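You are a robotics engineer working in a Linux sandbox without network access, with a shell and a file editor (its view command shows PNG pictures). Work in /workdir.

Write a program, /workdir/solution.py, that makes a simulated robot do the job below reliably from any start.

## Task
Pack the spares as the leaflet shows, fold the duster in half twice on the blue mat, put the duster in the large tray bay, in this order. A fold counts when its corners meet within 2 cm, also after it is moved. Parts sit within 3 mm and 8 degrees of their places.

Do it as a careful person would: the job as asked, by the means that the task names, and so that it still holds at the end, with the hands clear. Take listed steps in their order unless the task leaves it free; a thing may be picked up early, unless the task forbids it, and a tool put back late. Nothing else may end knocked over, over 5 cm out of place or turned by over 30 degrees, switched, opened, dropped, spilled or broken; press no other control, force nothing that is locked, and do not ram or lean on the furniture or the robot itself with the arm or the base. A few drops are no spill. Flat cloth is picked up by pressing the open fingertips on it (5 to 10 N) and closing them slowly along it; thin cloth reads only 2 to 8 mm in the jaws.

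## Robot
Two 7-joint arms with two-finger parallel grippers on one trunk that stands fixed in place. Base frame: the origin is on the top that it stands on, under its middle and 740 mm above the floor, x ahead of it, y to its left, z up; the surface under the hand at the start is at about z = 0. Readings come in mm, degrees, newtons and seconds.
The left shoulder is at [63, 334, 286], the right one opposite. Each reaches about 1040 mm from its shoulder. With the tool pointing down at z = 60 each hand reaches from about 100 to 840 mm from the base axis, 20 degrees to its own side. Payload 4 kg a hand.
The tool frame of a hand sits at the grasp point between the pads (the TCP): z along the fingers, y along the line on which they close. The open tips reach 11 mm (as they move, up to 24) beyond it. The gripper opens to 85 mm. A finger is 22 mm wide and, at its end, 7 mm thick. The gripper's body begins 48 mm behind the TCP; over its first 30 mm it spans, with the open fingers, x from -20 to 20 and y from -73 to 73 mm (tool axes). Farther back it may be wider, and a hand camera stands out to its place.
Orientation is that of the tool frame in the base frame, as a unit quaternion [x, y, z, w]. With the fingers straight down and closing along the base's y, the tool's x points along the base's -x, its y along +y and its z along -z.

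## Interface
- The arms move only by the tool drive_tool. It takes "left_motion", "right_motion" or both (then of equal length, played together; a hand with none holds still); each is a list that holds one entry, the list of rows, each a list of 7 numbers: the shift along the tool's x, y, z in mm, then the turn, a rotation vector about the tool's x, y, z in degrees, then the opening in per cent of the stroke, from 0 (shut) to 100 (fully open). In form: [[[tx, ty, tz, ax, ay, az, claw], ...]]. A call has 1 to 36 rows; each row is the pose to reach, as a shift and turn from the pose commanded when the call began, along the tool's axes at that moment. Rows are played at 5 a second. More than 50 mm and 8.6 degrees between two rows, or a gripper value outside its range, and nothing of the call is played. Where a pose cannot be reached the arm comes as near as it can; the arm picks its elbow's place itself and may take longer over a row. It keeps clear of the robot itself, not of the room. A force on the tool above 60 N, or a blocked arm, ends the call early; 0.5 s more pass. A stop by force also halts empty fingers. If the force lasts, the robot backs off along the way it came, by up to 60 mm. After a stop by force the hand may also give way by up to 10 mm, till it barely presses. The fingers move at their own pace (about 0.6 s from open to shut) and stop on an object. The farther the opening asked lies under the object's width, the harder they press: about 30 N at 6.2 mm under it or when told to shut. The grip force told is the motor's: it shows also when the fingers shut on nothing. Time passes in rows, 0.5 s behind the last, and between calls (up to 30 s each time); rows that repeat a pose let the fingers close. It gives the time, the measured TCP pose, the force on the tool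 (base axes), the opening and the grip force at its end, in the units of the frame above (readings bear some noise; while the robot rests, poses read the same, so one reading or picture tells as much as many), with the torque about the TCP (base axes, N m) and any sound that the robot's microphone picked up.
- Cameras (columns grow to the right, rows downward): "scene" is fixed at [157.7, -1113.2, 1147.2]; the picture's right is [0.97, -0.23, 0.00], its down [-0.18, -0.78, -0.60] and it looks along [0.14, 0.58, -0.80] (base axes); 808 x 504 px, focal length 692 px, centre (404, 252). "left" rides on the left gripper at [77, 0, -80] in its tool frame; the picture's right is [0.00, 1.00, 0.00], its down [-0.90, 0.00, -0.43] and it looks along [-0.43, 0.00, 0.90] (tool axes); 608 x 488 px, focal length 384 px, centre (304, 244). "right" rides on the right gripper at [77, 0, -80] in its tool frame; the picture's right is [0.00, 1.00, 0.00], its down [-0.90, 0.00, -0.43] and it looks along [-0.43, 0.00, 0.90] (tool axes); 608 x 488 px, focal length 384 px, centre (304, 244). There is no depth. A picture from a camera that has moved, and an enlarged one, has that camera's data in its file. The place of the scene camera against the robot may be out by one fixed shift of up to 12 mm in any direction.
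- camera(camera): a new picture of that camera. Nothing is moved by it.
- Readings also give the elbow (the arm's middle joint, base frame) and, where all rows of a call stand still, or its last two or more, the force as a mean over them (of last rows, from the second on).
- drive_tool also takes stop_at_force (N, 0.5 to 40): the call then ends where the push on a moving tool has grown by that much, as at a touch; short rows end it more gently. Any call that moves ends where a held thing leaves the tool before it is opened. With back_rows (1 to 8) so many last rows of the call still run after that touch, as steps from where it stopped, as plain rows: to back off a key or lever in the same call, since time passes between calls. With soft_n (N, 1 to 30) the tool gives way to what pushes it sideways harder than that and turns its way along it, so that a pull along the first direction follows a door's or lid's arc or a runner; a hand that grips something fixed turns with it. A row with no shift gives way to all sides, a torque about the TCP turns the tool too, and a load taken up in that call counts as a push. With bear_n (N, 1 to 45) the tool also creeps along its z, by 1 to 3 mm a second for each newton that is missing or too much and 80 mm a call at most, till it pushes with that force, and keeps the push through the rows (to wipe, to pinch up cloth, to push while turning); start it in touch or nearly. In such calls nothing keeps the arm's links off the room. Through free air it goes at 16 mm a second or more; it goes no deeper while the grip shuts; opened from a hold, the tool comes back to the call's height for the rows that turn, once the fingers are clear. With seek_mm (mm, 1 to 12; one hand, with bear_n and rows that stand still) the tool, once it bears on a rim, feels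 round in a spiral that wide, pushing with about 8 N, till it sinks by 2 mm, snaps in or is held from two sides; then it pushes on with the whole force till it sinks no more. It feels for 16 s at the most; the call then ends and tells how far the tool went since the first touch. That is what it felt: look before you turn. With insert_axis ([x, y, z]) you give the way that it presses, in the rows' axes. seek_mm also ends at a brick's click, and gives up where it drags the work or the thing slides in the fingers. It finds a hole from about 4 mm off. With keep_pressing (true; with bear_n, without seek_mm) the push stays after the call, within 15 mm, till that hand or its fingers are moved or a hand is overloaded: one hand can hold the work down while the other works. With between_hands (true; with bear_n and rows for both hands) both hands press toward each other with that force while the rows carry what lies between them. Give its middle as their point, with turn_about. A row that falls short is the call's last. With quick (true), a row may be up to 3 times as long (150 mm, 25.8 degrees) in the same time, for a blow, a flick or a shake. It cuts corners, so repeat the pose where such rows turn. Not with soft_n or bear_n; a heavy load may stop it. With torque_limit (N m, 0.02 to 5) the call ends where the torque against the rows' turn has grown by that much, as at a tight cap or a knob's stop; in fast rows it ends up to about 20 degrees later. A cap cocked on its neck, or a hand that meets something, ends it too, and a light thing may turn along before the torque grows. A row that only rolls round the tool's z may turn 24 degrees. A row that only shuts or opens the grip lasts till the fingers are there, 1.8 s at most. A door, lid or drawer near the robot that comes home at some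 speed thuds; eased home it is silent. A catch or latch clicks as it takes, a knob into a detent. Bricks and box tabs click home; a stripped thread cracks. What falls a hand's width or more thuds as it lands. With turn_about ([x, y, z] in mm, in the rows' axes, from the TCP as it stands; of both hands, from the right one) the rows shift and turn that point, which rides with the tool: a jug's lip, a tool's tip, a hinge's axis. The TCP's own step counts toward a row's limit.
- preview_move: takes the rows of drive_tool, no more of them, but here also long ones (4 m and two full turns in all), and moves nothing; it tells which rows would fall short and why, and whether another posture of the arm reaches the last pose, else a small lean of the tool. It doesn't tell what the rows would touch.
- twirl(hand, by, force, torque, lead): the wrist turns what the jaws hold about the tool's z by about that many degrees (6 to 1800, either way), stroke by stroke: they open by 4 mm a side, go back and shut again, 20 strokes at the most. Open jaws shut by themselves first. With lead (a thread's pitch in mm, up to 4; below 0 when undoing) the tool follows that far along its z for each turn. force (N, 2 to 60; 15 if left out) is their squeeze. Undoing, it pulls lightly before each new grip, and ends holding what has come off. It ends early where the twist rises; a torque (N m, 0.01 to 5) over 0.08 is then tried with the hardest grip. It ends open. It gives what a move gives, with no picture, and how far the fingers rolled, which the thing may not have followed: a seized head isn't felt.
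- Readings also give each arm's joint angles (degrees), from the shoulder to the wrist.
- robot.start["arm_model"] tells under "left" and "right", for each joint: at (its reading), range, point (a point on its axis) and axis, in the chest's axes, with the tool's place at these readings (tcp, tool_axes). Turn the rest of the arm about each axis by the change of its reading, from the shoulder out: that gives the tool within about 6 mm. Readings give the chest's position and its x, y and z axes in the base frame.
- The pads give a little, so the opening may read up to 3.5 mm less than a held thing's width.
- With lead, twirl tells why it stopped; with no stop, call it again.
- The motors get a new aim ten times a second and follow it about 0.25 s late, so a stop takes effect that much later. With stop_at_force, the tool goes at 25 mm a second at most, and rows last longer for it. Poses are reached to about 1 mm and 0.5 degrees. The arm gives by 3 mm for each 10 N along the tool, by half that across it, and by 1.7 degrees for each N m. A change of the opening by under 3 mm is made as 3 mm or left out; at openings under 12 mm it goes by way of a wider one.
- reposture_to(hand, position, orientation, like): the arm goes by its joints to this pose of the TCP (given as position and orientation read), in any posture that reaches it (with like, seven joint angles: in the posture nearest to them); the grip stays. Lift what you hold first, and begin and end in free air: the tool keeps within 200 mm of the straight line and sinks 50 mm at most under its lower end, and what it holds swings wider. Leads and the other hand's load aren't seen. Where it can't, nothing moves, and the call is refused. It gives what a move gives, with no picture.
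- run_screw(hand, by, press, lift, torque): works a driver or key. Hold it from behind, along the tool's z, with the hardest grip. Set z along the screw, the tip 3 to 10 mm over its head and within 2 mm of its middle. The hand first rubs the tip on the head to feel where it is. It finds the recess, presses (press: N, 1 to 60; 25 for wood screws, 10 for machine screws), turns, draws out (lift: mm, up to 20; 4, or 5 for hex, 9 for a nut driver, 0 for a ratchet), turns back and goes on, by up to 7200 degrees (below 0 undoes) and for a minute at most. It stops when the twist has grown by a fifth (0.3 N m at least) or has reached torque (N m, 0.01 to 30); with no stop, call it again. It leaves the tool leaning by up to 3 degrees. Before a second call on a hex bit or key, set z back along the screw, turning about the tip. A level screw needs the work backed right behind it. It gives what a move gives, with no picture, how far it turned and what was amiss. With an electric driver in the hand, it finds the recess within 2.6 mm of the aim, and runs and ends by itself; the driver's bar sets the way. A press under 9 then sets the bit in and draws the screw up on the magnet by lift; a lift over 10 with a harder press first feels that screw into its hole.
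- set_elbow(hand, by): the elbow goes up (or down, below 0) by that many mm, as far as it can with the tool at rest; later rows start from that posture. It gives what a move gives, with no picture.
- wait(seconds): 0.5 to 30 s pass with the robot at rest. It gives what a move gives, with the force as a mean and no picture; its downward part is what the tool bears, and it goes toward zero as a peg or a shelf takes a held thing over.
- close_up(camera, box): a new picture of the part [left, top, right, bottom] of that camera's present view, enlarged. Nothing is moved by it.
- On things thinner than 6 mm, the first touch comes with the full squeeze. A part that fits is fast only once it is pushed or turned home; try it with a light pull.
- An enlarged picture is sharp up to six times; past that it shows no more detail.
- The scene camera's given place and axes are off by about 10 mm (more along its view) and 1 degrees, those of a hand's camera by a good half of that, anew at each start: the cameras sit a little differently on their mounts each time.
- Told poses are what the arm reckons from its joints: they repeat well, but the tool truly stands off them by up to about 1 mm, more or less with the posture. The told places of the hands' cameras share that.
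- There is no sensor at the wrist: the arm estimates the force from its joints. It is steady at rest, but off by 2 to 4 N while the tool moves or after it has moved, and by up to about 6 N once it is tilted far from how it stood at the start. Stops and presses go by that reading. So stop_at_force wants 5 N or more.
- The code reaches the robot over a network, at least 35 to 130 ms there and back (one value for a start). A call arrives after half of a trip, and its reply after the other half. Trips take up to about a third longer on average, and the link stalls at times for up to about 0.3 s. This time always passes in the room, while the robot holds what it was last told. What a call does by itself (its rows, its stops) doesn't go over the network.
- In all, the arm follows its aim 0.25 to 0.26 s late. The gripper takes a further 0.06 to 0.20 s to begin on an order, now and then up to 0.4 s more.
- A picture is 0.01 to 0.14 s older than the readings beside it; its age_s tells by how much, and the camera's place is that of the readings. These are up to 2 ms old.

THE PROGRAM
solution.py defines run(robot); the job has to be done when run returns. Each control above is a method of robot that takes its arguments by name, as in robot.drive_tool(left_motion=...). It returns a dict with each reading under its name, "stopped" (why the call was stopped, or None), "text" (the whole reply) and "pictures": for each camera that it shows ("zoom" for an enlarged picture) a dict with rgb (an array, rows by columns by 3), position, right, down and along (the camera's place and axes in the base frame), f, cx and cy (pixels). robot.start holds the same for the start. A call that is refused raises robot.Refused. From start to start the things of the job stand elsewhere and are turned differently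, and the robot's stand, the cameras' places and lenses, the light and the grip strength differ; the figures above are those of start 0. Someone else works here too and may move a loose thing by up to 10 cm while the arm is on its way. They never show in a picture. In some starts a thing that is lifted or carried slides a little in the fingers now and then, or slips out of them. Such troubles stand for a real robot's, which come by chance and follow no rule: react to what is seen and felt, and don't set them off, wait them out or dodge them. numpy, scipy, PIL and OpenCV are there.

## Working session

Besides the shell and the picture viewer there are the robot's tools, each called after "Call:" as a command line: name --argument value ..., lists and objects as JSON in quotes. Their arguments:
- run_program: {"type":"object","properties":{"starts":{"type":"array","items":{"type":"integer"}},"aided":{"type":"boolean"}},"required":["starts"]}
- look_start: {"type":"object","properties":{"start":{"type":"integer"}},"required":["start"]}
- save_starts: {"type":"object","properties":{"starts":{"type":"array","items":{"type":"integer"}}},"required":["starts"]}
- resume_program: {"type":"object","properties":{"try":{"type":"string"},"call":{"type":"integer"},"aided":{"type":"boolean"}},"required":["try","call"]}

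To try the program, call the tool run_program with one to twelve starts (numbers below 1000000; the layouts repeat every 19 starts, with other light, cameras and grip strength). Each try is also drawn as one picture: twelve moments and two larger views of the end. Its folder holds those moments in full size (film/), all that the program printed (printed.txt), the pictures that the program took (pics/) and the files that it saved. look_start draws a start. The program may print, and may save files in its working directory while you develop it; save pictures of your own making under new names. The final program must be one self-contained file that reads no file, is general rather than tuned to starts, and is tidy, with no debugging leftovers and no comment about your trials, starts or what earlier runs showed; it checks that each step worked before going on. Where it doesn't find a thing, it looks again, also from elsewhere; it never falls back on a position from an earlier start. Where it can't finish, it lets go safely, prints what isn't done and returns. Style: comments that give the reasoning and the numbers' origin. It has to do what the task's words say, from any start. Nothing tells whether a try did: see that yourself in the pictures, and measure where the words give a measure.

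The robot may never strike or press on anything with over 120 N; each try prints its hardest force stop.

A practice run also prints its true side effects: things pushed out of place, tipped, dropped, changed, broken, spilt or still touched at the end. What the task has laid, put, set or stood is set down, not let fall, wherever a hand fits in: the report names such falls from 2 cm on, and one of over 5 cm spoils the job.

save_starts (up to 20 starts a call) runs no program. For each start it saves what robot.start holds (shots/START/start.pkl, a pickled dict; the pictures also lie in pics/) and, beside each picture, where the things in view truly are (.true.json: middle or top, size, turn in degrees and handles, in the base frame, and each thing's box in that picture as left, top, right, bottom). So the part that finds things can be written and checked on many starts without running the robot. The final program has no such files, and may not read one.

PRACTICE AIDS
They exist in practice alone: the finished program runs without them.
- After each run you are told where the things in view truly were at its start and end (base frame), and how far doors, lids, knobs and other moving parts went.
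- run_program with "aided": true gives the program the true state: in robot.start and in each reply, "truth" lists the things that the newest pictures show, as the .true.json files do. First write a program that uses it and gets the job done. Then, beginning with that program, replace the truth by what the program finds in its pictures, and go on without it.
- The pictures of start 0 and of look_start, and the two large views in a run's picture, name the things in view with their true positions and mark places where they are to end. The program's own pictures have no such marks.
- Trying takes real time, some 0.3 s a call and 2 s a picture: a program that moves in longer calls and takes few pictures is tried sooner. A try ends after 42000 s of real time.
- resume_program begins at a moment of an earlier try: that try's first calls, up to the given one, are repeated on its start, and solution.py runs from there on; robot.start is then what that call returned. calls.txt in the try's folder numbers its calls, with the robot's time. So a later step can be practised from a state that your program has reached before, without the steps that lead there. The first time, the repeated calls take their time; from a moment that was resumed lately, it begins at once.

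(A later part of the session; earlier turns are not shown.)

View /workdir/tmp/m.png

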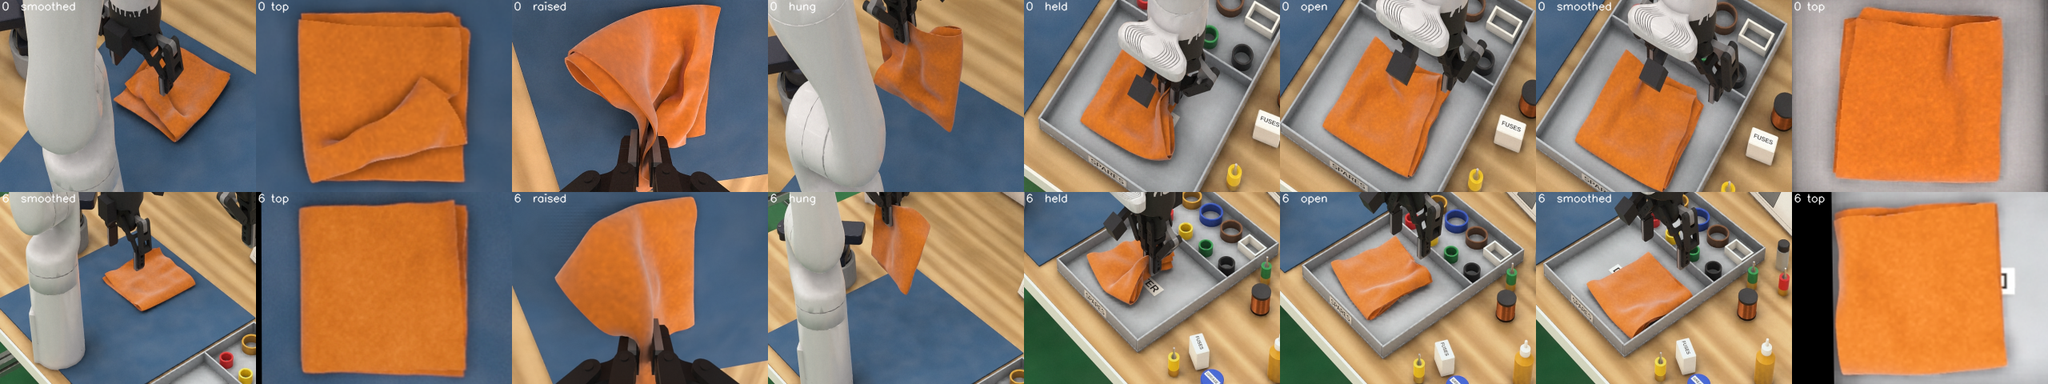

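```bash
cd /workdir && wc -l dev/src/*.py && cat dev/src/g_fold.py
```

```text
  118 dev/src/a_head.py
  311 dev/src/b_see.py
  178 dev/src/c_move.py
  108 dev/src/d_bench.py
  364 dev/src/e_pack.py
  136 dev/src/f_outline.py
  493 dev/src/g_fold.py
   10 dev/src/z_run.py
 1718 total


# --------------------------------------------------------------------------- the duster

CLOTH_TOP = MAT_TOP + 2.0
# Mat coordinates that leave room for both hands between the trunk, the right arm's foot, the leaflet and the tray.
RIGHT_HEM, NEAR_HEM, FAR_HEM = 160.0, -65.0, 205.0
LAYER = 0.85    # thickness of the cloth under a pressing finger
PINCH = 45.0    # opening from which flat cloth is gathered
INSET = 18.0    # from a corner to the middle of the fingers that hold it
OTHER = {"left": "right", "right": "left"}
ABREAST, WIDEST = 195.0, 285.0   # least and greatest distance of the hands side by side


class Folder:
    """Spreads the duster, folds it and lays it in the bay."""

    def __init__(self, bench):
        self.bench, self.arms, self.mat = bench, bench.arms, bench.mat
        self.yaw = self.mat.yaw + 180   # jaws across the line between the hands, cameras toward the tray
        self.sure = []                  # places known to be the cloth's own corners
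        self.used = []                  # places where it was last held
        self.drawn = None               # the way that it was last drawn over the mat

    # ---- looking

    def view_of(self, hand, place, height):
        """The outline from right above `place`. The camera is tipped so that it shows above the fingers."""
        pose = Pose.looking(at_height(place, 0) - self.mat.u * height * np.tan(np.radians(13)),
                            height / np.cos(np.radians(13)), self.yaw, 13)
        return Outline(self.bench.look(hand, pose), CLOTH_TOP)

    def survey(self, height=540.0, place=None):
        """The whole outline, wherever the duster has got to."""
        mat = self.mat
        place = mat(0, 70) if place is None else place
        self.bench.park("right")
        for hand, place in (("left", place), ("left", mat(-120, 120)), ("right", mat(300, 0)), ("left", mat(20, 250))):
            if hand == "right":
                self.bench.park("left")
            outline = self.view_of(hand, place, height)
            if outline.area and not outline.whole and np.hypot(*(outline.middle - place)[:2]) > 40:
                outline = self.view_of(hand, outline.middle, 560)
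            if outline.area:
                return outline
            self.bench.park(hand)
        raise Trouble("the duster was not found")

    # ---- taking hold

    def reach(self, hand, tips, yaw, gap=0.0, way=None):
        """The pose with the fingertips at `tips`, leaning toward `way` as much as the arm needs. By
< truncated lines 123-315 >
...   quad = outline.quad(self.mat.yaw)
        short, bulge = outline.misfit(quad)
        log(" flat?", outline.area / DUSTER ** 2, lengths(quad), short, bulge, outline.flat.sum() / outline.area)
        return quad if outline.whole and np.all(abs(lengths(quad) - DUSTER) < 12) and short.max() < 12 and bulge < 14 else None

    def spread(self):
        """Lay the duster out again and again, each time by its best corners, until it lies flat. Gives its corners."""
        best, stale = 0.0, 0
        for _ in range(ROUNDS):
            outline = self.survey()
            if (quad := self.lies_flat(outline)) is not None:
                return quad
            if self.drawn is not None:   # what trails farthest lies farthest from the hands, and of a square that is a corner
                self.sure.append(outline.points[np.argmin(outline.points @ self.drawn)])
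                self.drawn = None
            open_part = outline.area / DUSTER ** 2
            best, stale = (open_part, 0) if open_part > min(best + 0.08, 0.8) else (best, stale + 1)
            if stale < 2 and (plan := self.best_pair(outline)) is not None:
                self.hang_out(outline, *plan)
            else:
                self.drag_out(outline)
                best, stale = 0.0, 0
        raise Trouble("the duster could not be spread flat")

    # ---- smoothing

    def pressing(self, hand, place, yaw, layers, *heights, floor=MAT_TOP):
        """Poses of the shut fingers at these heights over where they would press that many layers flat."""
        lean = np.linalg.norm(self.reach(hand, at_height(place, floor), yaw, way=-self.mat.v).lean)
        touch = floor + LAYER * layers + 7 * np.sin(np.radians(lean))   # leaning, they touch with an edge
        return [self.reach(hand, at_height(place, touch + z), yaw, way=-self.mat.v) for z in heights]

    def pat(self, hand, yaw, spots, layers, floor=MAT_TOP):
        """Press the shut fingers on each spot with about 10 N, which takes the creases of a grip out. They
        come straight down: the cloth clings to them, so that any stroke would pleat it. False if out of reach."""
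        # The last rows are short so as not to strike; 3 mm is what the arm gives at 10 N.
        rows = [pose for spot in spots for pose in self.pressing(hand, spot, yaw, layers, 22, 8, 2, -3, -3, 22, floor=floor)]
        over = rows[0].shifted(50 * UP)
        if not self.arms.can({hand: [over] + rows[3::6]}):
            return False
        self.arms.go(**{hand: over})
        self.arms.go(30.0, -self.mat.v, **{hand: rows})
        self.arms.lift(110, hand)
        return True

    def smooth(self, hand, pins, way, layers, floor=MAT_TOP):
        """Hold the cloth down at each pin with one finger and spread the other along `way`, just above it.
        That rolls out a hem that lies curled back. The hand leans so that only the first finger presses."""
        arms, yaw = self.arms, bearing(way) + 90

        def pose(pin, gap):
            lean = np.arcsin(P["float"] / (gap + 7))
            tips = at_height(pin, floor + LAYER * layers) + (gap / 2 + 7) * (np.cos(lean) * way + np.sin(lean) * UP)
            return Pose.of_tips(tips, 135 + wrap(yaw - 135), np.degrees(lean) * way, gap)
        for pin in pins:
            rows = [pose(pin, gap) for gap in (16, *np.arange(16, STROKE + 1, 4.6))]
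            arms.go(**{hand: rows[0].shifted(45 * UP)})
            arms.go(8.0, **{hand: [rows[0].shifted(z * UP) for z in (8, 2, -2)]})
            arms.play({hand: [row.shifted(-2 * UP) for row in rows] + [rows[-1].shifted(z * UP) for z in (8, 45)]})
        log("  smoothed", snap=1)

    def dress(self, quad, layers, *corners):
        """Pat these corners of the quad flat, from the inside out."""
        for k in corners:
            along, across = (unit(quad[j] - quad[k]) for j in (k ^ 1, 3 - k))
            spots = [quad[k] + u * along + v * across for v in (33, 19, 5) for u in (29, 9)]
            for hand, other, yaw in (("left", "right", self.yaw), ("left", "right", self.yaw + 180), ("right", "left", self.yaw)):
                self.bench.park(other)
                if self.pat(hand, yaw % 330, spots, layers):
                    break
                log("  no pat", k, hand, yaw)

    def corner(self, hand, quad, k, floor=0.0):
        """A close look at the far right (0) or far left (1) corner of a stack: where the top layer's corner
        is, and the one that shows farthest from it."""
        frame = Frame(quad[k], bearing(quad[0] - quad[1]) + 90 * k)
        view = self.bench.look(hand, Pose.looking(frame(-50, -20, floor) if k else frame(-38, -38, floor), 230, self.yaw + 45 + 45 * k, 19))
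        top, other = (frame(*p) for p in layers_at(view, frame))
        log("  corner", k, self.mat.local(top), self.mat.local(other), snap=view)
        return top, other

    def draw(self, start, way, layers):
        """Move the top layer by one finger. The others stay, as the mat holds better than cloth on cloth."""
        rows = (self.pressing("left", start, self.yaw, layers, 60, 8, 2, -1, -1)
                + self.pressing("left", start + way, self.yaw, layers, -1, -1, 22))
        self.arms.go(left=rows[0])
        self.arms.go(8.0, -self.mat.v, left=rows[1:])
        self.arms.lift(110, "left")

    def even_up(self, quad):
        """Draw the top layer's corners up to the bottom layer's. Cloth can be pulled but not pushed, which is
        why that layer was laid short. It moves like a sheet of paper: out as the fold rolls, and round, so that
        for each mm to the right its left corner goes 0.65 mm out and its right corner as much in."""
        frame, goals = Frame(quad[0], bearing(quad[0] - quad[1])), None
        for _ in range(4):
            tops, others = zip(*(self.corner("left", quad, k) for k in (0, 1)))
            goals = goals or others
            right, left = frame.local(np.array(goals)) - frame.local(np.array(tops))
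            # As the inner layer of the second fold, its left end will gain some 8 mm.
            aside = (right[0] + left[0] + P["gain"] + 0.65 * (left[1] - right[1])) / (2 + 2 * 0.65 ** 2)
            ways = [np.array([aside, max((left[1] + right[1]) / 2 - side * 0.65 * aside, 0)]) for side in (1, -1)]
            k = int(ways[1] @ (-1, 1) > ways[0] @ (1, 1))
            log(" even", right, left, *ways, k, snap=1)
            if ways[k] @ (1 - 2 * k, 1) < 4:
                break
            self.draw(tops[k] - 13 * (frame.v + (1 - 2 * k) * frame.u), frame(*ways[k]) - frame.centre, 2)

    # ---- folding

    def fold_once(self, quad):
        """Lift it by its midline, so that both halves hang equally long, and lay them toward the near side."""
        left, right = (quad[1] + quad[2]) / 2, (quad[0] + quad[3]) / 2
        along = unit(right - left)
        yaw, off = 135 + wrap(bearing(along) + 45), P["bias"] * np.cross(UP, along)
        grips = {"left": self.reach("left", left + 35 * along + off, yaw, PINCH), "right": self.reach("right", right - 35 * along + off, yaw, PINCH)}
        self.arms.go(**self.ready())
        if self.pinch(grips):
            us = self.stations(self.arms.aim, 28)
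            self.arms.go(15.0, **self.raising(self.arms.aim, us, 166))
            self.track(us, [(205, 166)])
            self.track(us, [(190, 136), (153, 101), (115, 61), (75, 26), (35, 12)], 12.0)
            log("  held", self.arms.width("left"), self.arms.width("right"))
        self.let_go(*HANDS, gap=34.0)

    def shove(self, hand, hem, inward, yaw, layers, depth):
        """Take all layers at a hem and raise them a little; False, with the hand clear, if one stayed
        behind. A pinch would gather only the top layer. Here one finger stands on the cloth, `depth` from
        the hem, and the other on the mat, and that one shoves the hems up to the first. The hand rolls as
        it shuts, so that both stay down on their two levels."""
        arms, step = self.arms, LAYER * layers

        def poses(depth, wide):
            return [Pose.of_tips(at_height(hem, MAT_TOP + step / 2) + (depth - max(gap, 8) / 2) * inward, 135 + wrap(yaw - 135),
                                 np.degrees(step / (max(gap, P["level"][layers]) + 7)) * inward, gap) for gap in closing(wide)]
        rows = poses(depth, depth + 8)
        self.bench.park(OTHER[hand])
        if not arms.can({hand: [rows[0].shifted(60 * UP), rows[0], rows[-1]]}):
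            log("  no shove")
            return 0
        arms.go(**{hand: rows[0].shifted(60 * UP)})
        arms.go(15.0, **{hand: rows[0].shifted(12 * UP)})
        arms.touch(hand, 21)
        sunk = (arms.aim[hand].place - rows[0].place)[2] * UP
        for more in (9, 7, 0):
            arms.play({hand: [pose.shifted(sunk) for pose in rows]}, bear_n=12)
            shut, w = arms.aim[hand].but(gap=0.0), arms.width(hand)
            arms.go(3.0, **{hand: [shut.shifted(4 * UP)] * 3})
            log("  shoved", depth, sunk[2], w, arms.width(hand))
            # Jaws that stay wider than the doubled layers are propped open by a kink and grip only that.
            # A little more cloth between them tips it over.
            if arms.width(hand) < 2 * step + 2.2 or not more:
                break
            depth += more
            rows = poses(depth, more + 14)
            arms.go(3.0, **{hand: [rows[0].shifted(sunk + 4 * UP), rows[0].shifted(sunk)]})
        arms.go(8.0, **{hand: [shut.shifted(3 * inward + 15 * UP), shut.shifted(20 * inward + 45 * UP)]})
        view, bare = self.bench.look(hand), Frame(hem + 12 * inward, bearing(inward))
        behind = view.plan(view.colour("orange"), bare, CLOTH_TOP, 4, 1.0).mean()
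        log("  raised", arms.width(hand), behind, snap=view)
        if P["trust"] or behind < 0.3 and 1.0 < arms.width(hand):
            return depth
        arms.go(8.0, **{hand: [shut.shifted(3 * inward + 15 * UP), shut.shifted(2 * UP)]})
        self.unshove(hand, inward, depth)
        self.pat(hand, shut.yaw, [hem + d * inward for d in (depth - 10, depth / 2, 7)], layers)
        return False

    def unshove(self, hand, inward, depth):
        """Open by the outer finger alone, so that the hems spring back the way they were shoved."""
        held = self.arms.aim[hand]
        self.arms.play({hand: [held.shifted(-(gap - 4) / 2 * inward).but(gap=gap) for gap in np.linspace(14, depth, 4)]})
        self.arms.lift(110, hand, step=15.0)

    def fold_twice(self, outline, quad, attempt):
        """Turn the right end over onto the left one like a page. False if it wasn't got hold of."""
        arms = self.arms
        share, depth = P["grips2"][attempt % 4]
        start, end = (share * far + (1 - share) * near for far, near in ((quad[0], quad[3]), (quad[1], quad[2])))
        along = unit(end - start)
        start = outline.edge(start, along)
        if not (depth := self.shove("left", start, along, bearing(along) + 90, 2, depth)):
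            return False
        yaw, hinge = arms.aim["left"].yaw, at_height((start + end) / 2, 0)
        radius = (end - start) @ along / 2 - depth + 4
        # The fingers lean over with the page, so that the hem flops outward when they open.
        arms.go(12.0, left=[Pose.of_tips(hinge - (radius + P["long"] * t) * np.cos(np.pi * t) * along
                                         + (8 + P["z"] * t + P["arc"] * np.sin(np.pi * t)) * UP, yaw, -P["lean"] * t * along, 0.0)
                            for t in np.linspace(0, P["upto"], 9)[2:]])
        log("  held", arms.width("left"), snap=1)
        arms.jaws(2, left=P["open"])
        out = arms.aim["left"].but(lean=-P["lean2"] * along)
        arms.go(6.0, left=[out.shifted(P["out"] * along + P["up"] * UP), out.shifted((P["out"] + 5) * along + 60 * UP)])
        log("  turned", snap=1)
        across = unit(quad[1] - quad[2])
        self.smooth("left", [quad[1] - P["pin"] * along - v * across for v in P["lanes"]], along, 4)
        self.pat("left", yaw, [quad[1] - u * along - v * across for u in (20, 4) for v in (67, 47, 27, 7)], 4)
        return True

    def put_away(self, outline, quad, attempt):
        """Take it by the hem that has all four corners at its end, so that they can't part, and lay it in the bay."""
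        arms, tray = self.arms, self.bench.tray
        along = unit(quad[0] - quad[1])
        inward = np.cross(along, UP)
        aside, depth = P["grips4"][attempt % 4]
        if not (depth := self.shove("right", outline.edge(quad[1] + aside * along, inward), inward, bearing(along) + 180, 4, depth)):
            return False
        held = arms.aim["right"].but(lean=0 * UP)
        arms.go(15.0, right=[held.shifted(d * inward + z * UP) for d, z in ((15, 66), (25, 140))])
        log("  hung", arms.width("right"), snap=1)
        v = BAY_CENTRE[1] + (outline.middle - held.place) @ along   # the grip is off the middle
        arms.go(20.0, right=[Pose(tray(u, w, 200), tray.yaw + yaw) for u, w, yaw in ((-70, 10, 135), (-70, v, 90))])
        arms.go(12.0, -tray.u, right=[Pose(tray(u, v, z), tray.yaw + 90) for u, z in ((-70, 150), (-55, 120), (-15, 75), (77 - depth, 38))])
        log("  held", arms.width("right"), snap=1)
        self.unshove("right", -tray.u, depth - 6)
        log("  open", snap=1)
        if P["iron"]:
            self.smooth("right", [tray(74 - P["pin"], v + aside - w) for w in (aside, 16)], tray.u, 4, TRAY_FLOOR)
        self.pat("right", tray.yaw + 90, [tray(u, v + w) for u in (35, 50, 65) for w in (0, aside / 2 - 5, aside - 7)], 4, TRAY_FLOOR)
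        return True

    def measure(self, hand, place, height):
        self.bench.park("left" if hand == "right" else "right")
        outline = self.view_of(hand, place, height)
        quad = outline.quad(self.mat.yaw)
        log(" measure", lengths(quad), *outline.misfit(quad), outline.whole, show=True)
        return outline, quad

    def fold_and_stow(self):
        quad = self.spread()
        self.dress(quad, 1, 0, 3, 2, 1)
        self.fold_once(self.measure("left", quad.mean(axis=0), 540)[1])
        quad = self.measure("left", self.mat(45, 85), 460)[1]
        self.dress(quad, 2, 0, 1)
        self.even_up(quad)
        self.finish()

    def finish(self):
        any(self.fold_twice(*self.measure("left", self.mat(45, 85), 460), k) for k in range(4))
        any(self.put_away(*self.measure("left", self.mat(100, 85), 330), k) for k in range(4))
        self.measure("right", self.bench.tray(*BAY_CENTRE), 300)


def closing(wide):
    """Openings for a slow pinch. Under 12 mm each step would go by way of a wider one, so the last stretch is one step."""
    return [wide, wide, wide, *np.arange(wide - 4, 12.5, -4), 0, 0, 0]


ROUNDS = 7
P = dict(step=0.85, gain=6, bias=0, level={2: 45, 4: 14}, trust=True, long=0, arc=70, z=10, lean=40, lean2=20, open=24.0, out=50, up=2, upto=1, iron=1, float=5.0, pin=88, lanes=(55, 16, 105),
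         grips2=((0.66, 50), (0.5, 54), (0.6, 47), (0.5, 57)), grips4=((48, 53), (62, 56), (40, 52), (55, 58)))
```

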